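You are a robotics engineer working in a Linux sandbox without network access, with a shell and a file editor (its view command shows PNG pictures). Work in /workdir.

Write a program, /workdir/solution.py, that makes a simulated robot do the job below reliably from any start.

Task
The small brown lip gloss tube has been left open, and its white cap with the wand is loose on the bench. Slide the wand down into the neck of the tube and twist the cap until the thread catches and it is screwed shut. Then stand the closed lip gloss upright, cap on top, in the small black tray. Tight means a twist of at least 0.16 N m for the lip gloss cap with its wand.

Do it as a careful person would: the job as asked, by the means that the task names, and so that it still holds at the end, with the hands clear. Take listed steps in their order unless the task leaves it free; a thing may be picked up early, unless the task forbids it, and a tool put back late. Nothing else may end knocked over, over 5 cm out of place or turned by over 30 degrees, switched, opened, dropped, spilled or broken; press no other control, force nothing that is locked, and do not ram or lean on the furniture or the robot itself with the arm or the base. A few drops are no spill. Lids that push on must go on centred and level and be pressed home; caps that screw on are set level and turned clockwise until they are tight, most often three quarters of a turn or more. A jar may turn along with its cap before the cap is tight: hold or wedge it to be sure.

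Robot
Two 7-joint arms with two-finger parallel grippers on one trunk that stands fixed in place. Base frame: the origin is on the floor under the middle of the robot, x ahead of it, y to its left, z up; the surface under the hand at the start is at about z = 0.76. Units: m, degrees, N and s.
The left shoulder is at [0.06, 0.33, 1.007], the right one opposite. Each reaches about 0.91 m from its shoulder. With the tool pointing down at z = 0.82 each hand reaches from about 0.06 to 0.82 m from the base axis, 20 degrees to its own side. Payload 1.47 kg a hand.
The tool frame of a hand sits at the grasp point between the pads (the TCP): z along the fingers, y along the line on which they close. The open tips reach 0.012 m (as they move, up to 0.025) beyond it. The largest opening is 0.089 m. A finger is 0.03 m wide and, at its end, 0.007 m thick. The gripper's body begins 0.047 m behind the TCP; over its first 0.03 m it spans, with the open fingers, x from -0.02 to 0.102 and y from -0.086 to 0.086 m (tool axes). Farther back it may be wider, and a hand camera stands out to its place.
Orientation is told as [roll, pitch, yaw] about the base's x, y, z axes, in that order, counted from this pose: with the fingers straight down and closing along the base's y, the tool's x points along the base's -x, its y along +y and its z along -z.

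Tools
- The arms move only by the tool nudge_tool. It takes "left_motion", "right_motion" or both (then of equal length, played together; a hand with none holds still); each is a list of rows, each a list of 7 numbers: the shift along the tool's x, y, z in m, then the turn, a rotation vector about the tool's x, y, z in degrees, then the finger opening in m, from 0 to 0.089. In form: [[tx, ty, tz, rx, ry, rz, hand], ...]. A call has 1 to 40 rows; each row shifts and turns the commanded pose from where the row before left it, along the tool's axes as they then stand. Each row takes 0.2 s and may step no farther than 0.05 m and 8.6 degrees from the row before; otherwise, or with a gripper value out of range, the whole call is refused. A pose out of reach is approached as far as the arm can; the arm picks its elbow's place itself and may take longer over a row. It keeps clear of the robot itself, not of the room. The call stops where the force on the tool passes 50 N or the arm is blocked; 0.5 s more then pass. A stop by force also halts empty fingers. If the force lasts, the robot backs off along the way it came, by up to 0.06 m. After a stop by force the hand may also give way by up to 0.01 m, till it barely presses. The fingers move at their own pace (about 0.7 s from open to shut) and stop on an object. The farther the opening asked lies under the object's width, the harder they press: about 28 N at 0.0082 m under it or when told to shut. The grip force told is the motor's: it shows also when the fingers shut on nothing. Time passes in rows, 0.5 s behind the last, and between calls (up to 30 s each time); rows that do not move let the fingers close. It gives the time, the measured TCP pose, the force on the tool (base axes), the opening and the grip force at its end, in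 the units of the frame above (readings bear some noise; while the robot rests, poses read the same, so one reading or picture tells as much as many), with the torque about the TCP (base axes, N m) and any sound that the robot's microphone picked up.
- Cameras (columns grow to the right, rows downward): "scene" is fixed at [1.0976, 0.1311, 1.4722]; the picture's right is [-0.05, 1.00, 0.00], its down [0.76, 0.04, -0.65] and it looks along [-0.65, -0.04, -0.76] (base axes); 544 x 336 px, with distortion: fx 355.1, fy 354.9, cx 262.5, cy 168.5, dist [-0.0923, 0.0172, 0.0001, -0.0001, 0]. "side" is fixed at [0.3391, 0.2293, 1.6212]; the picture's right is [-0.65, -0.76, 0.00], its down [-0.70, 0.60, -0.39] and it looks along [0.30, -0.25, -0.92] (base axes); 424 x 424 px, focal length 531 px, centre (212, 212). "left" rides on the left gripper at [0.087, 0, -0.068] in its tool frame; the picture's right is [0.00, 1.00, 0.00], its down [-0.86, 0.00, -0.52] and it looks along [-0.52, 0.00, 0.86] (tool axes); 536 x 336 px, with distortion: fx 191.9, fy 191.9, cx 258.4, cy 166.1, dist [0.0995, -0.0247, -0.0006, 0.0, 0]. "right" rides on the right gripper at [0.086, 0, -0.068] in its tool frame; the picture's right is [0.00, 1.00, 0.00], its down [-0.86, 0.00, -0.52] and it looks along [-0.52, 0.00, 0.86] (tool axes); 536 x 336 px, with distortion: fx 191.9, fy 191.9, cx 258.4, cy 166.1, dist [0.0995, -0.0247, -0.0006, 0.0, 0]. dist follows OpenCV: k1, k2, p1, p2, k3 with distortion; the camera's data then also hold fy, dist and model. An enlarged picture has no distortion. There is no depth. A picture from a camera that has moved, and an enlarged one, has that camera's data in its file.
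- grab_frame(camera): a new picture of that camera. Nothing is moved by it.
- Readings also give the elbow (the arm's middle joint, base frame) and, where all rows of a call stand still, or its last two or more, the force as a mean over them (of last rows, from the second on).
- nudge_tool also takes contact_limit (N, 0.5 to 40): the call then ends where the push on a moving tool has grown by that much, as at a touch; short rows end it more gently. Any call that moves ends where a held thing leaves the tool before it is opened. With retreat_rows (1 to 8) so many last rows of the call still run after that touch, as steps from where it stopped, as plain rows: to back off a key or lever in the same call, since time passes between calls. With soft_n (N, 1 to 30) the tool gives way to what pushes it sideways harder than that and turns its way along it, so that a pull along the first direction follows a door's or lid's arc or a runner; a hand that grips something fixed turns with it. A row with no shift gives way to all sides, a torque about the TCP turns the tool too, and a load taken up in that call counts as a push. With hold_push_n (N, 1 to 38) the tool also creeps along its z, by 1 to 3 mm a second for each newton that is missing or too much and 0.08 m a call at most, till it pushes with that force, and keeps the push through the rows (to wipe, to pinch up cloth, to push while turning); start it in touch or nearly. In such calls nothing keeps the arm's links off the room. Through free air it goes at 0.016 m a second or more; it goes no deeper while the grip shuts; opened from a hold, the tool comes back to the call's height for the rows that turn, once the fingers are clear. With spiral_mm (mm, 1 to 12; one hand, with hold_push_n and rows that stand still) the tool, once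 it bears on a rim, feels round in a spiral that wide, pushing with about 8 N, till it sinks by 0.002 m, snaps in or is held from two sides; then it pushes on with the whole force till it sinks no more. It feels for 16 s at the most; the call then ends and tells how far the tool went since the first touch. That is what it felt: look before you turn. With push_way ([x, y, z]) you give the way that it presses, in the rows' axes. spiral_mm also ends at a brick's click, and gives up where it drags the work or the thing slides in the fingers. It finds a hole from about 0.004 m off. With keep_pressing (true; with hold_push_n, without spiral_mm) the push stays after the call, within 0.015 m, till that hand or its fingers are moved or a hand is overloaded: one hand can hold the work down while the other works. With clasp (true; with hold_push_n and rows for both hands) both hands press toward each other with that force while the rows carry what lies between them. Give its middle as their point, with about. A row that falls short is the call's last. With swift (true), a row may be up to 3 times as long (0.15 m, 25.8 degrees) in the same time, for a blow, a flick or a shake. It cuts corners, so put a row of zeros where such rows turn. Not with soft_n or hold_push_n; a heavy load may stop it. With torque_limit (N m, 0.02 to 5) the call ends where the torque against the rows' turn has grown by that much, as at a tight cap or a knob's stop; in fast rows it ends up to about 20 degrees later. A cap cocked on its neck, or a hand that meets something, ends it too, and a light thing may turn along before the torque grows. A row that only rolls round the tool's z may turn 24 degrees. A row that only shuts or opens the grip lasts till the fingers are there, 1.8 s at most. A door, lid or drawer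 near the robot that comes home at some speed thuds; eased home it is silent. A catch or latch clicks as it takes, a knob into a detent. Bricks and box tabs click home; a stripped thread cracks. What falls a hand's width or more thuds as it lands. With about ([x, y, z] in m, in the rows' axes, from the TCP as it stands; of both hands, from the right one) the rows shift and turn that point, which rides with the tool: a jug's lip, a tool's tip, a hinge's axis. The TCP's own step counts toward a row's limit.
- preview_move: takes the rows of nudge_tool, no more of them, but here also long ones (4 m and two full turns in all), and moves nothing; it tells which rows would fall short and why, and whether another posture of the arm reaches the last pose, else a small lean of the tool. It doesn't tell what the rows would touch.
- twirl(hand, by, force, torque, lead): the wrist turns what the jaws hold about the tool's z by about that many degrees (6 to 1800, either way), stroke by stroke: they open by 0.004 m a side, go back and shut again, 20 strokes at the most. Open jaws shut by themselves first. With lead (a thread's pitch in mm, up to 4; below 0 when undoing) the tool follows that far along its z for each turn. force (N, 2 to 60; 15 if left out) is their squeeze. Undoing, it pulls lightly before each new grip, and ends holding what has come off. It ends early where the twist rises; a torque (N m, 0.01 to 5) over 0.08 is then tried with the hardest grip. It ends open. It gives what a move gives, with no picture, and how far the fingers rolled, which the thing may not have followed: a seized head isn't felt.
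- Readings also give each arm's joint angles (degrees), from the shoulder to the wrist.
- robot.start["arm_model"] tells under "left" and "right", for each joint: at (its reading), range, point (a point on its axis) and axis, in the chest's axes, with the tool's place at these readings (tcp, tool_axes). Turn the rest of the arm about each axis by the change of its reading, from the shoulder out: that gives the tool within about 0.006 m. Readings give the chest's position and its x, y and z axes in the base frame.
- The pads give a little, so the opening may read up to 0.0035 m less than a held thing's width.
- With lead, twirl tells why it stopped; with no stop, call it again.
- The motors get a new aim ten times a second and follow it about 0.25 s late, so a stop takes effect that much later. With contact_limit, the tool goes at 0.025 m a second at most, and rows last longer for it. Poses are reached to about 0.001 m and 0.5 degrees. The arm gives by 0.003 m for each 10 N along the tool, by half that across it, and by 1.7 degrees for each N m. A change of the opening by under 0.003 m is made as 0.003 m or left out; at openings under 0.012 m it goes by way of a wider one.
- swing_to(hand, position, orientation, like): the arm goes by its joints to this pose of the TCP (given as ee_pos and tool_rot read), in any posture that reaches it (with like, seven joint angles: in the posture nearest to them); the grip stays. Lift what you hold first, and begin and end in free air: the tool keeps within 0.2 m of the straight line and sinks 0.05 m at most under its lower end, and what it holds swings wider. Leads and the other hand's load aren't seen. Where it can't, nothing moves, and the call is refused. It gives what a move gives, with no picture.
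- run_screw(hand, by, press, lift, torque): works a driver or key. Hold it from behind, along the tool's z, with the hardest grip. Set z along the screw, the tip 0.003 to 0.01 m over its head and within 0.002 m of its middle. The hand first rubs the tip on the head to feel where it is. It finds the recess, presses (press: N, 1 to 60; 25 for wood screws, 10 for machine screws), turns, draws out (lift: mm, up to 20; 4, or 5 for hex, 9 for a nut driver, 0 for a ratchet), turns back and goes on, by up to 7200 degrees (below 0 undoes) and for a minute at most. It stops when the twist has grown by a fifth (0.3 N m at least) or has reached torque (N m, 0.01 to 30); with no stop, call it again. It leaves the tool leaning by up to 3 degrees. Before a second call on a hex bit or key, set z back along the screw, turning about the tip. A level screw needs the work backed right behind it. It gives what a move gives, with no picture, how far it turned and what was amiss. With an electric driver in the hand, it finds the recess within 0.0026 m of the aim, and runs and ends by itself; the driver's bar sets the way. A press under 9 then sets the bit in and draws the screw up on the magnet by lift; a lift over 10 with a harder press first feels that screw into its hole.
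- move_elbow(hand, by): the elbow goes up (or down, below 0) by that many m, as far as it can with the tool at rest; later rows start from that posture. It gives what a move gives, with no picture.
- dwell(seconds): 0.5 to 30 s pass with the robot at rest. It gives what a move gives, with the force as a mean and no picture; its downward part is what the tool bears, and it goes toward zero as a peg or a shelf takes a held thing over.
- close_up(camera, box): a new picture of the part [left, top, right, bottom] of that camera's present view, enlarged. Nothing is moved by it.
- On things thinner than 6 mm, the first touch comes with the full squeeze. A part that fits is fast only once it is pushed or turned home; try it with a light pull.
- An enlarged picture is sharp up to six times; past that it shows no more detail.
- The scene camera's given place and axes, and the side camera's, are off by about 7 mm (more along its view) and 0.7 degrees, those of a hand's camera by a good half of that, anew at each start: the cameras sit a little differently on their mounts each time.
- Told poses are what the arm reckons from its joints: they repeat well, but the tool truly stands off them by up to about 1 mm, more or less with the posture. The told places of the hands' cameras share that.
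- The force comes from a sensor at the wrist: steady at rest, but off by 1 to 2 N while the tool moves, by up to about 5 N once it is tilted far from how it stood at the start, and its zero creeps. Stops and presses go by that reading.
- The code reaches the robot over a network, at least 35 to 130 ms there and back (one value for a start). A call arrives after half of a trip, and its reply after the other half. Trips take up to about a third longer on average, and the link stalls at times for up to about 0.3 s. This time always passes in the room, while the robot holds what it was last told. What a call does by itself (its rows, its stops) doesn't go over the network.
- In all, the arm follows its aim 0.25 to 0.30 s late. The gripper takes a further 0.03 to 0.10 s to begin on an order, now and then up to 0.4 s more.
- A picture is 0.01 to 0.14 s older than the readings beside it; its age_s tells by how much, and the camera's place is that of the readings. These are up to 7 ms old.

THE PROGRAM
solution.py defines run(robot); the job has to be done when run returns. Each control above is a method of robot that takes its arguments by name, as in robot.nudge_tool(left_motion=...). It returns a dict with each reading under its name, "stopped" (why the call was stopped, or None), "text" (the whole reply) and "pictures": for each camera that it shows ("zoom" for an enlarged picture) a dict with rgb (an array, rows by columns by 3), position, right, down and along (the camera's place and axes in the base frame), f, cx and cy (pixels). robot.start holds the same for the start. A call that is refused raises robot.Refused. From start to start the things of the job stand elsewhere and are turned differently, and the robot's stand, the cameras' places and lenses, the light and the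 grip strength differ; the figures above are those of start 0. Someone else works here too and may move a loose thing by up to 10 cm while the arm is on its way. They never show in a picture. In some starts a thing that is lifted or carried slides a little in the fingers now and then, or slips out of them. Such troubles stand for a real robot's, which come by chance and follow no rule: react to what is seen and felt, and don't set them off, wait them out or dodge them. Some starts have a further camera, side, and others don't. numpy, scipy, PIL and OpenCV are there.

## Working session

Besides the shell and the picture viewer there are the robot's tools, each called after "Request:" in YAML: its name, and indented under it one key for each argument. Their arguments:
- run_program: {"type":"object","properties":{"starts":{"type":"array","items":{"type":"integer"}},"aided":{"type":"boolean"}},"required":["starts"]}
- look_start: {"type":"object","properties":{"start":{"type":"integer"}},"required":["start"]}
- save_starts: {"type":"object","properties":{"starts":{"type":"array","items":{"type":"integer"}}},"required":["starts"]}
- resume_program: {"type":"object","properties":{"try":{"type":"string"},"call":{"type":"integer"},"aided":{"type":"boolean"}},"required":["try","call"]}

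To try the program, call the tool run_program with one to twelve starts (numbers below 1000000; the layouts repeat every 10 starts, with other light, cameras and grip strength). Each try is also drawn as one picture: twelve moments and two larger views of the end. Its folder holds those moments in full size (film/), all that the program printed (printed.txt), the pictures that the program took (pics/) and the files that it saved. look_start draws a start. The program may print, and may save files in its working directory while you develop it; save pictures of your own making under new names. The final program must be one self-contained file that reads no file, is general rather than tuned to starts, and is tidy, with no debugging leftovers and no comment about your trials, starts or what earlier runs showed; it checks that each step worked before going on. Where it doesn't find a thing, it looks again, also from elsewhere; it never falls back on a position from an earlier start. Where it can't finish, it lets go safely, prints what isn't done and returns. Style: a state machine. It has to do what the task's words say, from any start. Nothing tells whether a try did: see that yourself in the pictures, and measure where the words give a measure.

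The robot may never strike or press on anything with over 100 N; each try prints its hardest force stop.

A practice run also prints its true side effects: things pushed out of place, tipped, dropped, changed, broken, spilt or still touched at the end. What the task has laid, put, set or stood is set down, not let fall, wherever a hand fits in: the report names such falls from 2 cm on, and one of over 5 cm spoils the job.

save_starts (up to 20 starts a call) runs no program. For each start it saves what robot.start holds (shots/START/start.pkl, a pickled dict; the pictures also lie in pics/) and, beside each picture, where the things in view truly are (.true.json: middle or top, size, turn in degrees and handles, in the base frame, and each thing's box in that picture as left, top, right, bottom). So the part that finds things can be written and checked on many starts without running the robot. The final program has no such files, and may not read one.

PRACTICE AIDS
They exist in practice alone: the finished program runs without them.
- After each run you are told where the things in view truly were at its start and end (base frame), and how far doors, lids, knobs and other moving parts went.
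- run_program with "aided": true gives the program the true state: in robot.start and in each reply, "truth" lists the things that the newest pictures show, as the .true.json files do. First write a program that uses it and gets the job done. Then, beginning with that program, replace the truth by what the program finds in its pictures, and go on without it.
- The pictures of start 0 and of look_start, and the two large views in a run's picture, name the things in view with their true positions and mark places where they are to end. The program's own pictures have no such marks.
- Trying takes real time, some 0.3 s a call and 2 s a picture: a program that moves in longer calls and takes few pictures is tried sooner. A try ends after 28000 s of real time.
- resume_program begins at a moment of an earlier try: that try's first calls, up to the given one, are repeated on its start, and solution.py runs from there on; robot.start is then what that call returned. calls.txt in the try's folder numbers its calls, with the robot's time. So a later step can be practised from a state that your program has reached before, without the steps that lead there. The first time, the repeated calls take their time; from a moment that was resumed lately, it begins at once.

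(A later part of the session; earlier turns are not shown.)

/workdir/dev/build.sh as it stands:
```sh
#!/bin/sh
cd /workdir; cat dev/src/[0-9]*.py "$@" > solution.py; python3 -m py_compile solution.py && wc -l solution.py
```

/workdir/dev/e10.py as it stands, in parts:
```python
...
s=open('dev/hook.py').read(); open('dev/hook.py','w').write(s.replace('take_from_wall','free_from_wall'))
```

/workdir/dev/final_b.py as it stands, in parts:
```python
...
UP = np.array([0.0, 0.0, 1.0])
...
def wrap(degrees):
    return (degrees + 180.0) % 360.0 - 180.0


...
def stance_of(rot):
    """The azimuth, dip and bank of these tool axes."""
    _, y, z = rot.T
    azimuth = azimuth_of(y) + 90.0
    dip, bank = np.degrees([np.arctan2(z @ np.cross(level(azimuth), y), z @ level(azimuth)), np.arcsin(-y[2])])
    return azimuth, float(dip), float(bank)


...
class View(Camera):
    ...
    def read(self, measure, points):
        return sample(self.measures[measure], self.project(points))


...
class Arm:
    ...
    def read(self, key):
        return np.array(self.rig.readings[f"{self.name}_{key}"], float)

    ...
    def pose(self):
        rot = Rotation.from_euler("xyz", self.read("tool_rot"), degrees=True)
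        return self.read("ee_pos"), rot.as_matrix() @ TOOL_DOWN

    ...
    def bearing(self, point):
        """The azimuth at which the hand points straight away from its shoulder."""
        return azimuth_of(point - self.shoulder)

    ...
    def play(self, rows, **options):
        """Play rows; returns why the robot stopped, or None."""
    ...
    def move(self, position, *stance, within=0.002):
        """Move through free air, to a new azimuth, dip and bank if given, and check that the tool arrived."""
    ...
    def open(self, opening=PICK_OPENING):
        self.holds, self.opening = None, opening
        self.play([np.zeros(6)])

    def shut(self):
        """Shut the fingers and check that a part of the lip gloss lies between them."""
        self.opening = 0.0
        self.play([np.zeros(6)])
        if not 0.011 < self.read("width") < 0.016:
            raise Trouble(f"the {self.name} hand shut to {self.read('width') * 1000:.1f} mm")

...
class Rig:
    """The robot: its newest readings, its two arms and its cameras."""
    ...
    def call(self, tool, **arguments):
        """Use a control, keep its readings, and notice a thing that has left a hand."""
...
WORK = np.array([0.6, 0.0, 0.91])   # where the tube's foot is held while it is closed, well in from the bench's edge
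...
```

```bash
cd /workdir && cat > dev/probe1.py <<'EOF'


# ---- probe
np.set_printoptions(precision=3, suppress=True, linewidth=200)
def run(robot):
    if 'left' not in robot.start.get('pictures',{}):
        robot.start['pictures']={}
        for c in ('left','right','scene'):
            robot.start['pictures'].update(robot.grab_frame(camera=c)['pictures'])
    rig=Rig(robot); cap,hold=rig.arms['left'],rig.arms['right']; hold.opening=0.0
    def yaws():
        r=rig.call('grab_frame',camera='right'); T={t['name']:t for t in r.get('truth') or []}
        a,b=T['lip gloss cap with its wand'],T['lip gloss']
        return 'cap %.1f tube %.1f rel %.1f'%(a['yaw'],b['yaw'],wrap(b['yaw']-a['yaw']))
    def tq(): return np.array([cap.read('wrist_torque')[2],hold.read('wrist_torque')[2]])
    print(yaws())
    cap.opening=0.025; cap.move(cap.aim[0],cap.bearing(WORK)+60,90.0); rig.call('dwell',seconds=1.0); z=tq(); print('zero',z)
    cap.shut(); rig.call('dwell',seconds=1.0); print('shut',tq()-z,cap.read('gripper_force'),hold.read('gripper_force'),cap.read('width'),hold.read('width'))
    for i in range(8):
        cap.play([[0,0,0,0,0,3.0]]); print('step',i,tq()-z,cap.read('wrist_force'))
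    print(yaws())
    for i in range(3):
        cap.play([[0,0,0,0,0,24.0]]); print('quick',i,tq()-z)
    print(yaws())
    for lim in (0.12,0.14,0.15,0.16,0.17):
        cap.open(0.025); cap.aim=cap.pose; cap.move(cap.aim[0],cap.bearing(WORK)+60,90.0); cap.shut()
        t=rig.readings['time_s']; s=cap.play([[0,0,0,0,0,24.0]]*5,torque_limit=lim); print('limit',lim,s,round(rig.readings['time_s']-t,1),tq()-z)
    print(yaws())
EOF
dev/build.sh dev/probe1.py
```

```text
1292 solution.py
```

Request:
resume_program:
  try: "050_start57"
  call: 162
  aided: true

```text
start 57: the program ran to its end; ended at 337 s after 42 calls; force stops 0; side effects: lip gloss is still touched; lip gloss/cap is still touched; picture: runs/051_start57/film.png
truly, at the start (base frame, m): lip gloss middle [0.49, 0.12, 0.767], turned -90.0 degrees; black make-up tray top [0.719, 0.065, 0.763], turned -34.0 degrees; lip gloss cap with its wand middle [0.509, 0.0, 0.767], turned -90.0 degrees; make-up tray middle [0.719, 0.065, 0.772], turned -34.0 degrees
truly, at the end (base frame, m): lip gloss middle [0.598, -0.005, 0.939], turned 99.0 degrees; black make-up tray top [0.719, 0.065, 0.763], turned -34.0 degrees; lip gloss cap with its wand middle [0.598, -0.005, 0.952], turned 9.0 degrees; make-up tray middle [0.719, 0.065, 0.772], turned -34.0 degrees; eye pencil middle [0.819, -0.018, 0.835], turned -89.0 degrees; lip crayon middle [0.844, -0.017, 0.827], turned -91.0 degrees; slim lipstick cap middle [0.836, 0.057, 0.828], turned 170.0 degrees; blusher brush middle [0.864, -0.021, 0.833], turned -89.0 degrees; lipstick cap middle [0.837, 0.081, 0.816], turned 172.0 degrees; lipstick cap middle [0.838, 0.106, 0.806], turned 174.0 degrees; lipstick cap middle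 [0.863, 0.077, 0.814], turned 176.0 degrees; liner brush middle [0.895, -0.034, 0.847], turned -89.0 degrees; lipstick cap middle [0.862, 0.103, 0.808], turned 169.0 degrees; mini mascara cap with its wand middle [0.887, 0.074, 0.796], turned 172.0 degrees; mini mascara middle [0.887, 0.074, 0.784], turned 172.0 degrees; blue lip balm cap middle [0.893, 0.099, 0.804], turned 172.0 degrees
cap 7.0 tube 98.0 rel 91.0
zero [0.01 0.15]
shut [-0.01  0.  ] 19.7 19.9 0.0135 0.0132
step 0 [ 0.04 -0.02] [-0.6  0.1  0.1]
step 1 [ 0.08 -0.07] [-0.3  0.   0.1]
step 2 [ 0.1  -0.06] [-0.1  0.   0.2]
step 3 [ 0.12 -0.11] [-0.4  0.   0. ]
step 4 [ 0.12 -0.09] [-0.4  0.   0. ]
step 5 [ 0.1  -0.08] [-0.4 -0.1  0. ]
step 6 [ 0.09 -0.07] [-0.3  0.2  0. ]
step 7 [ 0.08 -0.04] [-0.2 -0.2  0. ]
cap 7.0 tube 97.0 rel 90.0
quick 0 [ 0.1 -0.1]
quick 1 [ 0.12 -0.12]
quick 2 [ 0.09 -0.08]
cap 6.0 tube 97.0 rel 91.0
limit 0.12 stopped in row 2 (left hand): the torque grew by the amount asked; the commanded pose is now the measured one 1.0 [-0.08  0.08]
limit 0.14 stopped in row 5 (left hand): the torque grew by the amount asked; the commanded pose is now the measured one 1.8 [-0.07  0.04]
limit 0.15 stopped in row 3 (left hand): the torque grew by the amount asked; the commanded pose is now the measured one 1.0 [-0.08  0.08]
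limit 0.16 None 2.4 [0.01 0.  ]
limit 0.17 None 2.4 [ 0.04 -0.01]
cap 9.0 tube 99.0 rel 90.0
```

```bash
cd /workdir && cat > dev/probe0.py <<'EOF'


# ---- probe
np.set_printoptions(precision=3, suppress=True, linewidth=200)
class P:
    def __init__(s,robot,capper='left',cams=('left','right','scene')):
        if 'left' not in robot.start.get('pictures',{}):
            robot.start['pictures']={}
            for c in cams: robot.start['pictures'].update(robot.grab_frame(camera=c)['pictures'])
        s.rig=rig=Rig(robot); s.cap=rig.arms[capper]; s.hold=rig.arms['right' if capper=='left' else 'left']; s.hold.opening=0.0
        s.cap.opening=0.025; s.home=s.cap.aim[0].copy(); s.az=s.cap.bearing(WORK)
    def yaws(s):
        r=s.rig.call('grab_frame',camera=s.hold.name); T={t['name']:t for t in r.get('truth') or []}
        a,b=T['lip gloss cap with its wand'],T['lip gloss']
        return 'cap %.1f tube %.1f rel %.1f tilt %s at %s'%(a['yaw'],b['yaw'],wrap(b['yaw']-a['yaw']),b.get('tilt'),b['centre'])
    def tq(s): return np.array([s.cap.read('wrist_torque')[2],s.hold.read('wrist_torque')[2]])
    def ladder(s,stroke,lims):
        out=[]
        for lim in lims:
            ok=stroke(lim); out.append(f"{lim}:{'Y' if ok else '-'}")
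            if not ok: break
        return ' '.join(out)
EOF
cat > dev/probe2.py <<'EOF'
def run(robot):
    p=P(robot); cap=p.cap
    print(p.yaws(), p.home, p.hold.pose[0], stance_of(p.hold.pose[1]), p.az)
    for depth in (-0.005,0.0,0.006,0.012,0.017):
        def stroke(lim):
            cap.open(0.025); cap.aim=cap.pose; cap.move(p.home-depth*UP,p.az+60,90.0); cap.shut()
            return cap.play([[0,0,0,0,0,24.0]]*5,torque_limit=lim)
        cap.open(0.025); cap.aim=cap.pose; cap.move(p.home-depth*UP,p.az+60,90.0); z=p.tq(); cap.shut(); st=[]
        for i in range(4): cap.play([[0,0,0,0,0,8.0]]); st.append((p.tq()-z)[0])
        print('depth',depth,'static',np.array(st),cap.read('gripper_force'),cap.read('width'),p.ladder(stroke,(0.14,0.16,0.18,0.2)),p.yaws())
EOF
dev/build.sh dev/probe0.py dev/probe2.py
```

```text
1296 solution.py
```

Request:
resume_program:
  try: "050_start57"
  call: 162
  aided: true

```text
start 57: the program ran to its end; ended at 397 s after 88 calls; force stops 0; side effects: lip gloss is still touched; lip gloss/cap is still touched; picture: runs/052_start57/film.png
truly, at the start (base frame, m): lip gloss middle [0.49, 0.12, 0.767], turned -90.0 degrees; black make-up tray top [0.719, 0.065, 0.763], turned -34.0 degrees; lip gloss cap with its wand middle [0.509, 0.0, 0.767], turned -90.0 degrees; make-up tray middle [0.719, 0.065, 0.772], turned -34.0 degrees
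truly, at the end (base frame, m): lip gloss middle [0.598, -0.006, 0.939], turned 98.0 degrees; black make-up tray top [0.719, 0.065, 0.763], turned -34.0 degrees; lip gloss cap with its wand middle [0.598, -0.006, 0.952], turned 7.0 degrees; make-up tray middle [0.719, 0.065, 0.772], turned -34.0 degrees; eye pencil middle [0.819, -0.018, 0.835], turned -89.0 degrees; lip crayon middle [0.844, -0.017, 0.827], turned -91.0 degrees; slim lipstick cap middle [0.836, 0.057, 0.828], turned 170.0 degrees; blusher brush middle [0.864, -0.021, 0.833], turned -89.0 degrees; lipstick cap middle [0.837, 0.081, 0.816], turned 172.0 degrees; lipstick cap middle [0.838, 0.106, 0.806], turned 174.0 degrees; lipstick cap middle [0.863, 0.077, 0.814], turned 176.0 degrees; liner brush middle [0.895, -0.034, 0.847], turned -89.0 degrees; lipstick cap middle [0.862, 0.103, 0.808], turned 169.0 degrees; mini mascara cap with its wand middle [0.887, 0.074, 0.796], turned 172.0 degrees; mini mascara middle [0.887, 0.074, 0.784], turned 172.0 degrees; blue lip balm cap middle [0.893, 0.099, 0.804], turned 172.0 degrees
cap 7.0 tube 98.0 rel 91.0 tilt 1 at [0.597, -0.005, 0.94] [ 0.597 -0.004  0.999] [ 0.588 -0.017  0.929] (54.89930193079858, -0.2848126996572144, -0.28086006452494205) -31.429565614838516
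depth -0.005 static [0.09 0.12 0.08 0.06] 20.0 0.0132 0.14:Y 0.16:- cap 10.0 tube 100.0 rel 90.0 tilt 1 at [0.597, -0.005, 0.94]
depth 0.0 static [0.1  0.1  0.06 0.08] 20.2 0.0132 0.14:Y 0.16:- cap 8.0 tube 99.0 rel 91.0 tilt 0 at [0.597, -0.005, 0.94]
depth 0.006 static [0.14 0.15 0.11 0.11] 20.4 0.0132 0.14:Y 0.16:Y 0.18:- cap 8.0 tube 99.0 rel 91.0 tilt 1 at [0.597, -0.004, 0.94]
depth 0.012 static [0.11 0.16 0.12 0.09] 20.1 0.0135 0.14:Y 0.16:- cap 7.0 tube 99.0 rel 92.0 tilt 0 at [0.598, -0.006, 0.94]
depth 0.017 static [0.11 0.09 0.04 0.05] 19.7 0.0132 0.14:Y 0.16:- cap 7.0 tube 98.0 rel 91.0 tilt 1 at [0.598, -0.006, 0.939]
```

```bash
cd /workdir && cat > dev/probe2.py <<'EOF'
def run(robot):
    p=P(robot); cap=p.cap; hold=p.hold
    def ready(depth,az):
        cap.open(0.025); cap.aim=cap.pose; cap.move(p.home-depth*UP,az,90.0)
    for name,depth,row in (('none',0.006,[0,0,0,0,0,0]),('y2',0.006,[0,0.002,0,0,0,0]),('y4',0.006,[0,0.004,0,0,0,0]),('y-4',0.006,[0,-0.004,0,0,0,0]),
                           ('rx3',0.006,[0,0,0,3,0,0]),('rx6',0.006,[0,0,0,6,0,0]),('z+',0.006,[0,0,0.003,0,0,0])):
        ready(depth,55.0); z=p.tq(); f0=cap.read('wrist_force'); t0=cap.read('wrist_torque'); cap.shut()
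        pos,rot=cap.pose; about=rot.T@(p.home-0.021*UP-pos)
        cap.play([np.array(row,float)],about=about.tolist())
        print(name,'F',cap.read('wrist_force')-f0,'T',cap.read('wrist_torque')-t0,'w',cap.read('width'),hold.read('width'),cap.read('gripper_force'))
        z=p.tq(); st=[]
        for i in range(5):
            pos,rot=cap.pose
            cap.play([np.r_[0,0,0,rot.T@(-6*UP)]],about=(rot.T@(p.home-0.021*UP-pos)).tolist()); st.append((p.tq()-z))
        print('   static',np.array(st).T.round(2).tolist(),p.yaws())
EOF
dev/build.sh dev/probe0.py dev/probe2.py
```

```text
1301 solution.py
```

Request:
resume_program:
  try: "050_start57"
  call: 162
  aided: true

```text
start 57: the program ran to its end; ended at 355 s after 73 calls; force stops 0; side effects: lip gloss is still touched; lip gloss/cap is still touched; picture: runs/053_start57/film.png
truly, at the start (base frame, m): lip gloss middle [0.49, 0.12, 0.767], turned -90.0 degrees; black make-up tray top [0.719, 0.065, 0.763], turned -34.0 degrees; lip gloss cap with its wand middle [0.509, 0.0, 0.767], turned -90.0 degrees; make-up tray middle [0.719, 0.065, 0.772], turned -34.0 degrees
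truly, at the end (base frame, m): lip gloss middle [0.599, -0.006, 0.939], turned 39.0 degrees; black make-up tray top [0.719, 0.065, 0.763], turned -34.0 degrees; lip gloss cap with its wand middle [0.6, -0.005, 0.952], turned -52.0 degrees; make-up tray middle [0.719, 0.065, 0.772], turned -34.0 degrees; eye pencil middle [0.819, -0.018, 0.835], turned -89.0 degrees; lip crayon middle [0.844, -0.017, 0.827], turned -91.0 degrees; slim lipstick cap middle [0.836, 0.057, 0.828], turned 170.0 degrees; blusher brush middle [0.864, -0.021, 0.833], turned -89.0 degrees; lipstick cap middle [0.837, 0.081, 0.816], turned 172.0 degrees; lipstick cap middle [0.838, 0.106, 0.806], turned 174.0 degrees; lipstick cap middle [0.863, 0.077, 0.814], turned 176.0 degrees; liner brush middle [0.895, -0.034, 0.847], turned -89.0 degrees; lipstick cap middle [0.862, 0.103, 0.808], turned 169.0 degrees; mini mascara cap with its wand middle [0.887, 0.074, 0.796], turned 172.0 degrees; mini mascara middle [0.887, 0.074, 0.784], turned 172.0 degrees; blue lip balm cap middle [0.893, 0.099, 0.804], turned 172.0 degrees
none F [-0.9  0.6  0.2] T [-0.01 -0.03  0.02] w 0.0132 0.0132 20.2
   static [[0.15, 0.12, 0.1, 0.06, 0.07], [-0.19, -0.14, -0.14, -0.11, -0.1]] cap 6.0 tube 97.0 rel 91.0 tilt 1 at [0.597, -0.005, 0.94]
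y2 F [-2.1  0.7  0.1] T [0.07 0.   0.02] w 0.0132 0.0132 20.1
   static [[0.15, 0.14, 0.13, 0.1, 0.06], [-0.21, -0.14, -0.15, -0.12, -0.09]] cap 4.0 tube 94.0 rel 90.0 tilt 1 at [0.599, -0.006, 0.94]
y4 F [-2.6  1.8  0.2] T [-0.06  0.11 -0.03] w 0.0132 0.0132 20.1
   static [[0.2, 0.19, 0.17, 0.16, 0.13], [-0.22, -0.19, -0.19, -0.19, -0.14]] cap -16.0 tube 75.0 rel 91.0 tilt 2 at [0.599, -0.007, 0.939]
y-4 F [ 2.2 -1.6  0.2] T [-0.04 -0.11  0.04] w 0.0132 0.0132 19.9
   static [[0.06, 0.1, 0.08, 0.04, 0.04], [-0.13, -0.16, -0.1, -0.09, -0.04]] cap -27.0 tube 64.0 rel 91.0 tilt 1 at [0.596, -0.003, 0.94]
rx3 F [-0.5  0.2 -0.6] T [-0.12 -0.3   0.01] w 0.0135 0.0132 20.2
   static [[0.03, 0.09, 0.1, 0.1, 0.13], [-0.1, -0.08, -0.12, -0.15, -0.16]] cap -40.0 tube 51.0 rel 91.0 tilt 4 at [0.597, -0.006, 0.94]
rx6 F [-0.4  0.5  0.1] T [-0.24 -0.34  0.01] w 0.0145 0.0135 19.6
   static [[0.09, 0.06, 0.01, 0.07, 0.1], [-0.07, -0.01, 0.0, -0.06, -0.07]] cap -46.0 tube 45.0 rel 91.0 tilt 6 at [0.597, -0.005, 0.939]
z+ F [-0.8  1.1  3.1] T [0.06 0.06 0.02] w 0.0132 0.0132 19.7
   static [[0.15, 0.14, 0.13, 0.1, 0.11], [-0.17, -0.15, -0.14, -0.1, -0.13]] cap -52.0 tube 39.0 rel 91.0 tilt 7 at [0.599, -0.006, 0.939]
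```

```bash
cd /workdir && cat > dev/probe2.py <<'EOF'
def run(robot):
    p=P(robot); cap=p.cap; hold=p.hold
    def ready(depth,az):
        cap.open(0.025); cap.aim=cap.pose; cap.move(p.home-depth*UP,az,90.0)
    for depth,az in ((0.0,55.0),(0.006,55.0),(0.012,55.0),(0.0,-10.0),(0.006,-10.0),(0.012,-10.0)):
        ready(depth,az); z=0
        for i in range(3): p.rig.call('dwell',seconds=0.5); z=z+p.tq()/3
        cap.shut(); st=[p.tq()-z]
        for i in range(24):
            cap.play([[0,0,0,0,0,3.0]]); st.append(p.tq()-z)
        st=np.array(st)
        print(depth,az,((st[:,0]-st[:,1])/2*100).round().astype(int).tolist(),p.yaws()[:30])
EOF
dev/build.sh dev/probe0.py dev/probe2.py
```

```text
1298 solution.py
```

Request:
resume_program:
  try: "050_start57"
  call: 162
  aided: true

```text
start 57: the program ran to its end; ended at 450 s after 189 calls; force stops 0; side effects: lip gloss is still touched; lip gloss/cap is still touched; picture: runs/054_start57/film.png
truly, at the start (base frame, m): lip gloss middle [0.49, 0.12, 0.767], turned -90.0 degrees; black make-up tray top [0.719, 0.065, 0.763], turned -34.0 degrees; lip gloss cap with its wand middle [0.509, 0.0, 0.767], turned -90.0 degrees; make-up tray middle [0.719, 0.065, 0.772], turned -34.0 degrees
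truly, at the end (base frame, m): lip gloss middle [0.597, -0.004, 0.94], turned -32.0 degrees; black make-up tray top [0.719, 0.065, 0.763], turned -34.0 degrees; lip gloss cap with its wand middle [0.597, -0.004, 0.953], turned -123.0 degrees; make-up tray middle [0.719, 0.065, 0.772], turned -34.0 degrees; eye pencil middle [0.819, -0.018, 0.835], turned -89.0 degrees; lip crayon middle [0.844, -0.017, 0.827], turned -91.0 degrees; slim lipstick cap middle [0.836, 0.057, 0.828], turned 170.0 degrees; blusher brush middle [0.864, -0.021, 0.833], turned -89.0 degrees; lipstick cap middle [0.837, 0.081, 0.816], turned 172.0 degrees; lipstick cap middle [0.838, 0.106, 0.806], turned 174.0 degrees; lipstick cap middle [0.863, 0.077, 0.814], turned 176.0 degrees; liner brush middle [0.895, -0.034, 0.847], turned -89.0 degrees; lipstick cap middle [0.862, 0.103, 0.808], turned 169.0 degrees; mini mascara cap with its wand middle [0.887, 0.074, 0.796], turned 172.0 degrees; mini mascara middle [0.887, 0.074, 0.784], turned 172.0 degrees; blue lip balm cap middle [0.893, 0.099, 0.804], turned 172.0 degrees
0.0 55.0 [-2, 10, 14, 14, 13, 12, 10, 8, 8, 6, 4, 6, 10, 13, 12, 12, 11, 8, 8, 7, 8, 12, 13, 14, 12] cap 6.0 tube 97.0 rel 91.0 til
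0.006 55.0 [0, 14, 17, 17, 16, 14, 12, 11, 10, 10, 8, 14, 12, 16, 18, 16, 14, 12, 8, 10, 12, 12, 14, 16, 16] cap 0.0 tube 91.0 rel 91.0 til
0.012 55.0 [2, 12, 14, 14, 15, 13, 12, 10, 6, 11, 11, 13, 16, 16, 16, 17, 14, 15, 14, 11, 11, 10, 14, 16, 18] cap -26.0 tube 65.0 rel 91.0 t
0.0 -10.0 [1, 11, 17, 15, 15, 15, 10, 12, 9, 10, 13, 15, 19, 19, 16, 14, 13, 9, 8, 8, 6, 7, 11, 11, 15] cap -30.0 tube 61.0 rel 91.0 t
0.006 -10.0 [-1, 7, 13, 17, 13, 12, 11, 11, 13, 12, 12, 16, 14, 14, 12, 11, 9, 11, 16, 17, 19, 19, 15, 15, 14] cap -54.0 tube 37.0 rel 91.0 t
0.012 -10.0 [2, 16, 16, 16, 14, 12, 13, 11, 9, 8, 12, 12, 15, 15, 8, 14, 13, 14, 14, 12, 16, 20, 16, 17, 14] cap -123.0 tube -32.0 rel 91.0
```

```bash
cd /workdir && cat > dev/probe2.py <<'EOF'
def run(robot):
    p=P(robot); cap=p.cap; hold=p.hold
    r=p.rig.call('grab_frame',camera='right'); print([t for t in r['truth'] if 'gloss' in t['name']])
    def ready(depth,az):
        cap.open(0.025); cap.aim=cap.pose; cap.move(p.home-depth*UP,az,90.0)
    def rel():
        r=p.rig.call('grab_frame',camera='right'); T={t['name']:t for t in r.get('truth') or []}
        return int(wrap(T['lip gloss']['yaw']-T['lip gloss cap with its wand']['yaw']))
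    def zero():
        z=0
        for i in range(3): p.rig.call('dwell',seconds=0.5); z=z+p.tq()/3
        return z
    def t(z): d=p.tq()-z; return int(round((d[0]-d[1])*50))
    ready(0.009,-10.0); z=zero(); cap.shut(); st=[]
    for i in range(14):
        cap.play([[0,0,0,0,0,-3.0]]); st.append((t(z),rel()))
    print('undo',st); st=[]
    ready(0.009,40.0); z=zero(); cap.shut()
    for i in range(30):
        cap.play([[0,0,0,0,0,2.0]]); st.append((t(z),rel()))
    print('do',st)
EOF
dev/build.sh dev/probe0.py dev/probe2.py
```

```text
1307 solution.py
```

Request:
resume_program:
  try: "050_start57"
  call: 162
  aided: true

```text
start 57: the program ran to its end; ended at 340 s after 104 calls; force stops 0; side effects: lip gloss is still touched; lip gloss/cap is still touched; picture: runs/055_start57/film.png
truly, at the start (base frame, m): lip gloss middle [0.49, 0.12, 0.767], turned -90.0 degrees; black make-up tray top [0.719, 0.065, 0.763], turned -34.0 degrees; lip gloss cap with its wand middle [0.509, 0.0, 0.767], turned -90.0 degrees; make-up tray middle [0.719, 0.065, 0.772], turned -34.0 degrees
truly, at the end (base frame, m): lip gloss middle [0.596, -0.005, 0.94], turned 92.0 degrees; black make-up tray top [0.719, 0.065, 0.763], turned -34.0 degrees; lip gloss cap with its wand middle [0.596, -0.005, 0.953], turned 1.0 degrees; make-up tray middle [0.719, 0.065, 0.772], turned -34.0 degrees; eye pencil middle [0.819, -0.018, 0.835], turned -89.0 degrees; lip crayon middle [0.844, -0.017, 0.827], turned -91.0 degrees; slim lipstick cap middle [0.836, 0.057, 0.828], turned 170.0 degrees; blusher brush middle [0.864, -0.021, 0.833], turned -89.0 degrees; lipstick cap middle [0.837, 0.081, 0.816], turned 172.0 degrees; lipstick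 cap middle [0.838, 0.106, 0.806], turned 174.0 degrees; lipstick cap middle [0.863, 0.077, 0.814], turned 176.0 degrees; liner brush middle [0.895, -0.034, 0.847], turned -89.0 degrees; lipstick cap middle [0.862, 0.103, 0.808], turned 169.0 degrees; mini mascara cap with its wand middle [0.887, 0.074, 0.796], turned 172.0 degrees; mini mascara middle [0.887, 0.074, 0.784], turned 172.0 degrees; blue lip balm cap middle [0.893, 0.099, 0.804], turned 172.0 degrees
[{'name': 'lip gloss', 'centre': [0.597, -0.005, 0.94], 'size': [0.014, 0.014, 0.061], 'yaw': 98.0, 'tilt': 1, 'foot_top_z': [0.909, 0.97]}, {'name': 'lip gloss cap with its wand', 'centre': [0.597, -0.005, 0.952], 'size': [0.014, 0.014, 0.074], 'yaw': 7.0, 'tilt': 1, 'foot_top_z': [0.915, 0.989]}]
undo [(-12, 91), (-11, 91), (-12, 90), (-14, 90), (-14, 90), (-16, 90), (-12, 91), (-10, 90), (-8, 91), (-11, 90), (-12, 91), (-13, 91), (-16, 90), (-16, 91)]
do [(10, 91), (11, 91), (10, 91), (13, 90), (11, 91), (13, 90), (13, 91), (13, 91), (12, 91), (10, 91), (11, 91), (12, 91), (12, 91), (12, 91), (9, 91), (10, 91), (8, 91), (9, 91), (10, 91), (10, 91), (8, 91), (11, 91), (14, 91), (12, 91), (15, 91), (12, 91), (17, 91), (16, 91), (12, 92), (12, 91)]
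```

```bash
cd /workdir && cat > dev/probe2.py <<'EOF'
def run(robot):
    p=P(robot); cap=p.cap; hold=p.hold
    def ready(depth,az):
        cap.open(0.025); cap.aim=cap.pose; cap.move(p.home-depth*UP,az,90.0)
    def rel():
        r=p.rig.call('grab_frame',camera='right'); T={t['name']:t for t in r.get('truth') or []}
        return int(wrap(T['lip gloss']['yaw']-T['lip gloss cap with its wand']['yaw']))
    def zero():
        z=0
        for i in range(3): p.rig.call('dwell',seconds=0.5); z=z+p.tq()/3
        return z
    def t(z): d=p.tq()-z; return int(round((d[0]-d[1])*50))
    print('start',rel())
    r=p.rig.call('twirl',hand='left',by=270.0,force=15.0,torque=0.05,lead=2.0); print(r['stopped'],rel())
    st=[]
    for k in range(2):
        ready(0.011,30.0); z=zero(); cap.shut()
        for i in range(40):
            a=rel(); 
            if a>=90 and a<100: break
            cap.play([[0,0,0,0,0,1.5 if 68<a<100 else 8.0]]); st.append((t(z),rel()))
            if cap.aim[1][1,0]<-0.95: break
    print('do',st)
    for step,n in ((3.0,20),(6.0,15),(12.0,8),(24.0,5)):
        def stroke(lim):
            ready(0.011,p.az+60); cap.shut()
            return cap.play([[0,0,0,0,0,step]]*n,torque_limit=lim)
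        print(step,p.ladder(stroke,(0.14,0.16,0.16,0.17,0.18,0.19,0.2,0.22)),rel(),p.yaws())
    for step in (72.0,25.0):
        try:
            for k in range(3):
                ready(0.011,p.az+60); cap.shut(); print('swift',step,cap.play([[0,0,0,0,0,step]]*int(110/step),swift=True),p.yaws())
            break
        except robot.Refused as e: print(e)
EOF
dev/build.sh dev/probe0.py dev/probe2.py
```

```text
1320 solution.py
```

Request:
resume_program:
  try: "050_start57"
  call: 100
  aided: true

```text
start 57: the program ran to its end; ended at 333 s after 309 calls; force stops 0; side effects: lip gloss is still touched; lip gloss/cap is still touched; picture: runs/056_start57/film.png
truly, at the start (base frame, m): lip gloss middle [0.49, 0.12, 0.767], turned -90.0 degrees; black make-up tray top [0.719, 0.065, 0.763], turned -34.0 degrees; lip gloss cap with its wand middle [0.509, 0.0, 0.767], turned -90.0 degrees; make-up tray middle [0.719, 0.065, 0.772], turned -34.0 degrees
truly, at the end (base frame, m): lip gloss middle [0.595, 0.0, 0.94], turned -27.0 degrees; black make-up tray top [0.719, 0.065, 0.763], turned -34.0 degrees; lip gloss cap with its wand middle [0.596, 0.0, 0.952], turned -120.0 degrees; make-up tray middle [0.719, 0.065, 0.772], turned -34.0 degrees; eye pencil middle [0.819, -0.018, 0.835], turned -89.0 degrees; lip crayon middle [0.844, -0.017, 0.827], turned -91.0 degrees; slim lipstick cap middle [0.836, 0.057, 0.828], turned 170.0 degrees; blusher brush middle [0.864, -0.021, 0.833], turned -89.0 degrees; lipstick cap middle [0.837, 0.081, 0.816], turned 172.0 degrees; lipstick cap middle [0.838, 0.106, 0.806], turned 174.0 degrees; lipstick cap middle [0.863, 0.077, 0.814], turned 176.0 degrees; liner brush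 middle [0.895, -0.034, 0.847], turned -89.0 degrees; lipstick cap middle [0.862, 0.103, 0.808], turned 169.0 degrees; mini mascara cap with its wand middle [0.887, 0.074, 0.796], turned 172.0 degrees; blue lip balm cap middle [0.893, 0.099, 0.804], turned 172.0 degrees; concealer stick cap middle [0.922, 0.075, 0.835], turned 172.0 degrees
start 104
None 13
do [(1, 22), (1, 30), (1, 38), (2, 45), (2, 53), (4, 61), (3, 69), (4, 70), (-1, 72), (0, 73), (2, 75), (4, 76), (6, 78), (2, 79), (7, 80), (8, 81), (7, 82), (9, 82), (10, 83), (10, 83), (10, 83), (11, 83), (9, 83), (8, 83), (9, 83), (10, 84), (10, 84), (10, 84), (10, 84), (13, 85), (10, 85), (13, 85), (12, 86), (14, 86), (15, 87), (15, 88), (16, 88), (16, 89), (15, 89), (16, 89), (4, 89), (5, 89), (9, 88), (10, 89), (11, 88), (14, 88), (13, 89), (13, 89), (14, 89), (11, 89), (10, 89), (10, 88), (10, 89), (11, 88), (8, 89), (9, 89), (10, 89), (11, 89), (11, 89), (10, 88), (11, 89), (13, 89), (13, 89), (14, 89), (15, 90)]
3.0 0.14:Y 0.16:Y 0.16:Y 0.17:Y 0.18:Y 0.19:Y 0.2:Y 0.22:- 91 cap -11.0 tube 80.0 rel 91.0 tilt 1 at [0.595, -0.002, 0.94]
6.0 0.14:Y 0.16:Y 0.16:Y 0.17:Y 0.18:- 91 cap -58.0 tube 33.0 rel 91.0 tilt 0 at [0.595, -0.002, 0.94]
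12.0 0.14:Y 0.16:Y 0.16:- 92 cap -114.0 tube -22.0 rel 92.0 tilt 0 at [0.596, 0.0, 0.94]
24.0 0.14:- 91 cap -115.0 tube -24.0 rel 91.0 tilt 0 at [0.596, 0.001, 0.94]
row 1 steps farther than a row can; nothing moved
swift 25.0 None cap -117.0 tube -26.0 rel 91.0 tilt 0 at [0.596, 0.0, 0.94]
swift 25.0 None cap -119.0 tube -27.0 rel 92.0 tilt 0 at [0.596, 0.0, 0.94]
swift 25.0 None cap -120.0 tube -27.0 rel 93.0 tilt 0 at [0.595, 0.0, 0.94]
```

```bash
cd /workdir && dev/build.sh && cmp solution.py dev/final_b.py && cmp solution.py runs/050_start50/solution.py && echo identical
```

```text
1264 solution.py
identical
```

Request:
run_program:
  starts: [160,271,382,493,504,615,726,837,948,1059]

```text
start 160: the program ran to its end; ended at 912 s after 1373 calls; force stops 0; side effects: none; picture: runs/057_start160/film.png
truly, at the start (base frame, m): lip gloss middle [0.59, 0.12, 0.767], turned -90.0 degrees; black make-up tray top [0.779, 0.133, 0.763], turned -101.0 degrees; lip gloss cap with its wand middle [0.609, 0.0, 0.767], turned -90.0 degrees
truly, at the end (base frame, m): lip gloss middle [0.149, 0.159, 0.053], turned 55.0 degrees; black make-up tray top [0.779, 0.133, 0.763], turned -101.0 degrees; make-up tray middle [0.779, 0.133, 0.772], turned -101.0 degrees
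size_up: the tube slipped out of the right hand
size_up: the tube slipped out of the right hand
size_up: the wand slipped out of the left hand
set_down: the lip gloss slipped out of the left hand
take_tube: the lip gloss was not found
take_tube: the lip gloss was not found
take_tube: the lip gloss was not found
take_tube: the lip gloss was not found
take_tube: the lip gloss was not found
take_tube: the lip gloss was not found
Not done: the lip gloss is not seen to stand in the tray.

start 271: the program ran to its end; ended at 206 s after 148 calls; force stops 0; side effects: none; picture: runs/057_start271/film.png
truly, at the start (base frame, m): lip gloss middle [0.54, 0.07, 0.767], turned -90.0 degrees; black make-up tray top [0.681, 0.108, 0.763], turned 149.0 degrees; lip gloss cap with its wand middle [0.559, -0.05, 0.767], turned -90.0 degrees; make-up tray middle [0.681, 0.108, 0.772], turned 149.0 degrees
truly, at the end (base frame, m): lip gloss middle [0.682, 0.108, 0.794], turned 50.0 degrees; black make-up tray top [0.681, 0.108, 0.763], turned 149.0 degrees; lip gloss cap with its wand middle [0.682, 0.108, 0.807], turned 67.0 degrees; make-up tray middle [0.681, 0.108, 0.772], turned 149.0 degrees; lipstick cap middle [0.888, 0.056, 0.806], turned 174.0 degrees; eye pencil middle [0.869, -0.068, 0.835], turned -89.0 degrees; lipstick cap middle [0.887, 0.031, 0.816], turned 172.0 degrees; slim lipstick cap middle [0.886, 0.007, 0.828], turned 170.0 degrees; slim lipstick middle [0.886, 0.007, 0.8], turned 170.0 degrees; lipstick cap middle [0.912, 0.052, 0.808], turned 169.0 degrees; lipstick cap middle [0.913, 0.027, 0.814], turned 176.0 degrees; lip crayon middle [0.894, -0.067, 0.827], turned -91.0 degrees; blusher brush middle [0.914, -0.071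, 0.833], turned -89.0 degrees; blue lip balm cap middle [0.943, 0.049, 0.804], turned 172.0 degrees; mini mascara cap with its wand middle [0.937, 0.024, 0.796], turned 172.0 degrees; liner brush middle [0.945, -0.084, 0.847], turned -89.0 degrees
take_tube: the tube is no longer where it was seen
The lip gloss is screwed shut and stands in the tray.

start 382: the program ran to its end; ended at 239 s after 174 calls; force stops 0; side effects: none; picture: runs/057_start382/film.png
truly, at the start (base frame, m): lip gloss middle [0.59, 0.12, 0.767], turned -90.0 degrees; black make-up tray top [0.73, 0.092, 0.763], turned 177.0 degrees; lip gloss cap with its wand middle [0.609, 0.0, 0.767], turned -90.0 degrees; make-up tray middle [0.73, 0.092, 0.772], turned 177.0 degrees
truly, at the end (base frame, m): lip gloss middle [0.732, 0.092, 0.794], turned 16.0 degrees; black make-up tray top [0.73, 0.092, 0.763], turned 177.0 degrees; lip gloss cap with its wand middle [0.732, 0.092, 0.807], turned 60.0 degrees; make-up tray middle [0.73, 0.092, 0.772], turned 177.0 degrees; slim lipstick cap middle [0.936, 0.057, 0.828], turned 170.0 degrees; lipstick cap middle [0.937, 0.081, 0.816], turned 172.0 degrees; lipstick cap middle [0.938, 0.106, 0.806], turned 174.0 degrees; eye pencil middle [0.919, -0.018, 0.835], turned -89.0 degrees; lipstick cap middle [0.962, 0.102, 0.808], turned 169.0 degrees; lipstick cap middle [0.963, 0.077, 0.814], turned 176.0 degrees; blusher brush middle [0.964, -0.021, 0.833], turned -89.0 degrees; blue lip balm cap middle [0.993, 0.099, 0.804], turned 172.0 degrees; concealer stick cap middle [1.022, 0.075, 0.835], turned 172.0 degrees; liner brush middle [0.995, -0.034, 0.847], turned -89.0 degrees; concealer stick middle [1.022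, 0.075, 0.804], turned 172.0 degrees; lip balm cap middle [1.045, 0.069, 0.81], turned 172.0 degrees
take_tube: the tube is no longer where it was seen
The lip gloss is screwed shut and stands in the tray.

start 493: the program ran to its end; ended at 210 s after 149 calls; force stops 0; side effects: none; picture: runs/057_start493/film.png
truly, at the start (base frame, m): lip gloss middle [0.49, 0.02, 0.767], turned -90.0 degrees; black make-up tray top [0.597, -0.216, 0.763], turned -71.0 degrees; lip gloss cap with its wand middle [0.509, -0.1, 0.767], turned -90.0 degrees; make-up tray middle [0.597, -0.216, 0.772], turned -71.0 degrees; lipstick cap middle [0.837, -0.019, 0.816], turned 172.0 degrees; slim lipstick cap middle [0.836, -0.043, 0.828], turned 170.0 degrees; lipstick cap middle [0.838, 0.006, 0.806], turned 174.0 degrees; eye pencil middle [0.819, -0.118, 0.835], turned -89.0 degrees; lipstick cap middle [0.862, 0.003, 0.808], turned 169.0 degrees; lipstick cap middle [0.863, -0.023, 0.814], turned 176.0 degrees; lip crayon middle [0.844, -0.117, 0.827], turned -91.0 degrees
truly, at the end (base frame, m): lip gloss middle [0.595, -0.216, 0.794], turned -27.0 degrees; black make-up tray top [0.597, -0.216, 0.763], turned -71.0 degrees; lip gloss cap with its wand middle [0.595, -0.216, 0.807], turned 87.0 degrees; make-up tray middle [0.597, -0.216, 0.772], turned -71.0 degrees; lipstick cap middle [0.838, 0.006, 0.806], turned 174.0 degrees; lipstick cap middle [0.837, -0.019, 0.816], turned 172.0 degrees; slim lipstick cap middle [0.836, -0.043, 0.828], turned 170.0 degrees; lipstick cap middle [0.862, 0.003, 0.808], turned 169.0 degrees; eye pencil middle [0.819, -0.118, 0.835], turned -89.0 degrees; lipstick cap middle [0.863, -0.023,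 0.814], turned 176.0 degrees; lipstick middle [0.863, -0.023, 0.793], turned 176.0 degrees; lip crayon middle [0.844, -0.117, 0.827], turned -91.0 degrees; blue lip balm cap middle [0.893, -0.001, 0.804], turned 172.0 degrees; mini mascara cap with its wand middle [0.887, -0.026, 0.796], turned 172.0 degrees; blusher brush middle [0.864, -0.121, 0.833], turned -89.0 degrees; mini mascara middle [0.887, -0.026, 0.784], turned 172.0 degrees
The lip gloss is screwed shut and stands in the tray.

start 504: the program ran to its end; ended at 281 s after 174 calls; force stops 0; side effects: none; picture: runs/057_start504/film.png
truly, at the start (base frame, m): lip gloss middle [0.49, 0.07, 0.767], turned -90.0 degrees; black make-up tray top [0.711, -0.216, 0.763], turned 123.0 degrees; lipstick cap middle [0.838, 0.056, 0.806], turned 174.0 degrees; lipstick cap middle [0.837, 0.031, 0.816], turned 172.0 degrees; slim lipstick cap middle [0.836, 0.007, 0.828], turned 170.0 degrees; lipstick cap middle [0.862, 0.053, 0.808], turned 169.0 degrees; lipstick middle [0.837, 0.031, 0.794], turned 172.0 degrees; lipstick cap middle [0.863, 0.027, 0.814], turned 176.0 degrees; slim lipstick middle [0.836, 0.007, 0.8], turned 170.0 degrees; lip gloss cap with its wand middle [0.509, -0.05, 0.767], turned -90.0 degrees; make-up tray middle [0.711, -0.216, 0.772], turned 123.0 degrees; blue lip balm cap middle [0.893, 0.049, 0.804], turned 172.0 degrees; lipstick middle [0.863, 0.027, 0.793], turned 176.0 degrees; mini mascara cap with its wand middle [0.887, 0.024, 0.796], turned 172.0 degrees; eye pencil middle [0.819, -0.068, 0.835], turned -89.0 degrees; blue lip balm middle [0.893, 0.049, 0.788], turned 172.0 degrees
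truly, at the end (base frame, m): lip gloss middle [0.705, -0.211, 0.794], turned -35.0 degrees; black make-up tray top [0.711, -0.216, 0.763], turned 123.0 degrees; lip gloss cap with its wand middle [0.705, -0.211, 0.807], turned 87.0 degrees; make-up tray middle [0.711, -0.216, 0.772], turned 123.0 degrees; eye pencil middle [0.819, -0.068, 0.835], turned -89.0 degrees; lip crayon middle [0.844, -0.067, 0.827], turned -91.0 degrees; blusher brush middle [0.864, -0.071, 0.833], turned -89.0 degrees; slim lipstick cap middle [0.836, 0.007, 0.828], turned 170.0 degrees; lipstick cap middle [0.837, 0.031, 0.816], turned 172.0 degrees; lipstick cap middle [0.838, 0.056, 0.806], turned 174.0 degrees; liner brush middle [0.895, -0.084, 0.847], turned -89.0 degrees; lipstick middle [0.837, 0.031, 0.794], turned 172.0 degrees; slim lipstick middle [0.836, 0.007, 0.8], turned 170.0 degrees; lipstick cap middle [0.862, 0.053, 0.808], turned 169.0 degrees; lipstick cap middle [0.863, 0.027, 0.814], turned 176.0 degrees; lipstick middle [0.863, 0.027, 0.793], turned 176.0 degrees
The lip gloss is screwed shut and stands in the tray.

start 615: the program ran to its end; ended at 290 s after 170 calls; force stops 0; side effects: none; picture: runs/057_start615/film.png
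truly, at the start (base frame, m): lip gloss middle [0.49, 0.02, 0.767], turned -90.0 degrees; black make-up tray top [0.581, -0.241, 0.763], turned -113.0 degrees; make-up tray middle [0.581, -0.241, 0.772], turned -113.0 degrees; lip gloss cap with its wand middle [0.509, -0.1, 0.767], turned -90.0 degrees; eye pencil middle [0.819, -0.118, 0.835], turned -89.0 degrees
truly, at the end (base frame, m): lip gloss middle [0.58, -0.244, 0.794], turned -31.0 degrees; black make-up tray top [0.581, -0.241, 0.763], turned -113.0 degrees; lip gloss cap with its wand middle [0.58, -0.244, 0.807], turned 87.0 degrees; make-up tray middle [0.581, -0.241, 0.772], turned -113.0 degrees; lipstick cap middle [0.838, 0.006, 0.806], turned 174.0 degrees; lipstick cap middle [0.837, -0.019, 0.816], turned 172.0 degrees; slim lipstick cap middle [0.836, -0.043, 0.828], turned 170.0 degrees; lipstick middle [0.837, -0.019, 0.794], turned 172.0 degrees; slim lipstick middle [0.836, -0.043, 0.8], turned 170.0 degrees; lipstick cap middle [0.862, 0.003, 0.808], turned 169.0 degrees; eye pencil middle [0.819, -0.118, 0.835], turned -89.0 degrees; lipstick cap middle [0.863, -0.023, 0.814], turned 176.0 degrees; lipstick middle [0.863, -0.023, 0.793], turned 176.0 degrees; lip crayon middle [0.844, -0.117, 0.827], turned -91.0 degrees; blue lip balm cap middle [0.893, -0.001, 0.804], turned 172.0 degrees; mini mascara cap with its wand middle [0.887, -0.026, 0.796], turned 172.0 degrees
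The lip gloss is screwed shut and stands in the tray.

start 726: the program ran to its end; ended at 163 s after 124 calls; force stops 0; side effects: none; picture: runs/057_start726/film.png
truly, at the start (base frame, m): lip gloss middle [0.54, 0.12, 0.767], turned -90.0 degrees; black make-up tray top [0.658, -0.136, 0.763], turned 47.0 degrees; lip gloss cap with its wand middle [0.559, 0.0, 0.767], turned -90.0 degrees; lipstick cap middle [0.888, 0.106, 0.806], turned 174.0 degrees; make-up tray middle [0.658, -0.136, 0.772], turned 47.0 degrees; lipstick cap middle [0.887, 0.081, 0.816], turned 172.0 degrees; slim lipstick cap middle [0.886, 0.057, 0.828], turned 170.0 degrees; lipstick cap middle [0.912, 0.102, 0.808], turned 169.0 degrees; lipstick cap middle [0.913, 0.077, 0.814], turned 176.0 degrees; eye pencil middle [0.869, -0.018, 0.835], turned -89.0 degrees; blue lip balm cap middle [0.943, 0.099, 0.804], turned 172.0 degrees; mini mascara cap with its wand middle [0.937, 0.074, 0.796], turned 172.0 degrees
truly, at the end (base frame, m): lip gloss middle [0.658, -0.134, 0.794], turned 3.0 degrees; black make-up tray top [0.658, -0.136, 0.763], turned 47.0 degrees; lip gloss cap with its wand middle [0.658, -0.134, 0.807], turned 119.0 degrees; make-up tray middle [0.658, -0.136, 0.772], turned 47.0 degrees; eye pencil middle [0.869, -0.018, 0.835], turned -89.0 degrees; slim lipstick cap middle [0.886, 0.057, 0.828], turned 170.0 degrees; lipstick cap middle [0.887, 0.081, 0.816], turned 172.0 degrees; lipstick cap middle [0.888, 0.106, 0.806], turned 174.0 degrees; lip crayon middle [0.894, -0.017, 0.827], turned -91.0 degrees; blusher brush middle [0.914, -0.021, 0.833], turned -89.0 degrees; lipstick cap middle [0.913, 0.077, 0.814], turned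 176.0 degrees; lipstick cap middle [0.912, 0.102, 0.808], turned 169.0 degrees; mini mascara cap with its wand middle [0.937, 0.074, 0.796], turned 172.0 degrees; liner brush middle [0.945, -0.034, 0.847], turned -89.0 degrees; blue lip balm cap middle [0.943, 0.099, 0.804], turned 172.0 degrees
The lip gloss is screwed shut and stands in the tray.

start 837: the program ran to its end; ended at 164 s after 132 calls; force stops 0; side effects: none; picture: runs/057_start837/film.png
truly, at the start (base frame, m): lip gloss middle [0.49, 0.12, 0.767], turned -90.0 degrees; black make-up tray top [0.719, 0.065, 0.763], turned -34.0 degrees; lip gloss cap with its wand middle [0.509, 0.0, 0.767], turned -90.0 degrees; make-up tray middle [0.719, 0.065, 0.772], turned -34.0 degrees
truly, at the end (base frame, m): lip gloss middle [0.715, 0.067, 0.794], turned 136.0 degrees; black make-up tray top [0.719, 0.065, 0.763], turned -34.0 degrees; lip gloss cap with its wand middle [0.715, 0.067, 0.807], turned 41.0 degrees; make-up tray middle [0.719, 0.065, 0.772], turned -34.0 degrees; slim lipstick cap middle [0.836, 0.057, 0.828], turned 170.0 degrees; lipstick cap middle [0.837, 0.081, 0.816], turned 172.0 degrees; lipstick cap middle [0.838, 0.106, 0.806], turned 174.0 degrees; eye pencil middle [0.819, -0.018, 0.835], turned -89.0 degrees; slim lipstick middle [0.836, 0.057, 0.8], turned 170.0 degrees; lipstick middle [0.837, 0.081, 0.794], turned 172.0 degrees; lipstick cap middle [0.862, 0.103, 0.808], turned 169.0 degrees; lipstick cap middle [0.863, 0.077, 0.814], turned 176.0 degrees; lip crayon middle [0.844, -0.017, 0.827], turned -91.0 degrees; lipstick middle [0.862, 0.103, 0.79], turned 169.0 degrees; lipstick middle [0.863, 0.077, 0.793], turned 176.0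 degrees; blusher brush middle [0.864, -0.021, 0.833], turned -89.0 degrees
The lip gloss is screwed shut and stands in the tray.

start 948: the program ran to its end; ended at 160 s after 124 calls; force stops 0; side effects: none; picture: runs/057_start948/film.png
truly, at the start (base frame, m): lip gloss middle [0.54, 0.07, 0.767], turned -90.0 degrees; black make-up tray top [0.667, 0.135, 0.763], turned 132.0 degrees; lip gloss cap with its wand middle [0.559, -0.05, 0.767], turned -90.0 degrees; make-up tray middle [0.667, 0.135, 0.772], turned 132.0 degrees; eye pencil middle [0.869, -0.068, 0.835], turned -89.0 degrees; lipstick cap middle [0.888, 0.056, 0.806], turned 174.0 degrees; lipstick cap middle [0.887, 0.031, 0.816], turned 172.0 degrees; lip crayon middle [0.894, -0.067, 0.827], turned -91.0 degrees; slim lipstick cap middle [0.886, 0.007, 0.828], turned 170.0 degrees
truly, at the end (base frame, m): lip gloss middle [0.668, 0.137, 0.794], turned 140.0 degrees; black make-up tray top [0.667, 0.135, 0.763], turned 132.0 degrees; lip gloss cap with its wand middle [0.668, 0.137, 0.807], turned 45.0 degrees; make-up tray middle [0.667, 0.135, 0.772], turned 132.0 degrees; eye pencil middle [0.869, -0.068, 0.835], turned -89.0 degrees; lipstick cap middle [0.888, 0.056, 0.806], turned 174.0 degrees; lipstick cap middle [0.887, 0.031, 0.816], turned 172.0 degrees; lip crayon middle [0.894, -0.067, 0.827], turned -91.0 degrees; slim lipstick cap middle [0.886, 0.007, 0.828], turned 170.0 degrees; blusher brush middle [0.914, -0.071, 0.833], turned -89.0 degrees; lipstick cap middle [0.912, 0.052, 0.808], turned 169.0 degrees; lipstick cap middle [0.913, 0.027, 0.814], turned 176.0 degrees; liner brush middle [0.945, -0.084, 0.847], turned -89.0 degrees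; blue lip balm cap middle [0.943, 0.049, 0.804], turned 172.0 degrees; mini mascara cap with its wand middle [0.937, 0.024, 0.796], turned 172.0 degrees; concealer stick cap middle [0.972, 0.025, 0.835], turned 172.0 degrees
The lip gloss is screwed shut and stands in the tray.

start 1059: the program ran to its end; ended at 271 s after 169 calls; force stops 0; side effects: none; picture: runs/057_start1059/film.png
truly, at the start (base frame, m): lip gloss middle [0.59, 0.07, 0.767], turned -90.0 degrees; black make-up tray top [0.726, 0.196, 0.763], turned 116.0 degrees; lip gloss cap with its wand middle [0.609, -0.05, 0.767], turned -90.0 degrees; make-up tray middle [0.726, 0.196, 0.772], turned 116.0 degrees; eye pencil middle [0.919, -0.068, 0.835], turned -89.0 degrees; lip crayon middle [0.944, -0.067, 0.827], turned -91.0 degrees; blusher brush middle [0.964, -0.071, 0.833], turned -89.0 degrees; slim lipstick cap middle [0.936, 0.007, 0.828], turned 170.0 degrees; liner brush middle [0.995, -0.084, 0.847], turned -89.0 degrees; slim lipstick middle [0.936, 0.007, 0.8], turned 170.0 degrees; lipstick cap middle [0.937, 0.031, 0.816], turned 172.0 degrees; lipstick cap middle [0.963, 0.027, 0.814], turned 176.0 degrees; lipstick cap middle [0.938, 0.056, 0.806], turned 174.0 degrees; lipstick cap middle [0.962, 0.052, 0.808], turned 169.0 degrees; mini mascara cap with its wand middle [0.987, 0.024, 0.796], turned 172.0 degrees
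truly, at the end (base frame, m): lip gloss middle [0.725, 0.198, 0.794], turned 120.0 degrees; black make-up tray top [0.726, 0.196, 0.763], turned 116.0 degrees; lip gloss cap with its wand middle [0.725, 0.198, 0.807], turned 36.0 degrees; make-up tray middle [0.726, 0.196, 0.772], turned 116.0 degrees; lipstick cap middle [0.938, 0.056, 0.806], turned 174.0 degrees; lipstick cap middle [0.937, 0.031, 0.816], turned 172.0 degrees; eye pencil middle [0.919, -0.068, 0.835], turned -89.0 degrees; slim lipstick cap middle [0.936, 0.007, 0.828], turned 170.0 degrees; lipstick cap middle [0.962, 0.052, 0.808], turned 169.0 degrees; slim lipstick middle [0.936, 0.007, 0.8], turned 170.0 degrees; lipstick cap middle [0.963, 0.027, 0.814], turned 176.0 degrees; lip crayon middle [0.944, -0.067, 0.827], turned -91.0 degrees; blue lip balm cap middle [0.993, 0.049, 0.804], turned 172.0 degrees; blusher brush middle [0.964, -0.071, 0.833], turned -89.0 degrees; mini mascara cap with its wand middle [0.987, 0.024, 0.796], turned 172.0 degrees
The lip gloss is screwed shut and stands in the tray.
```

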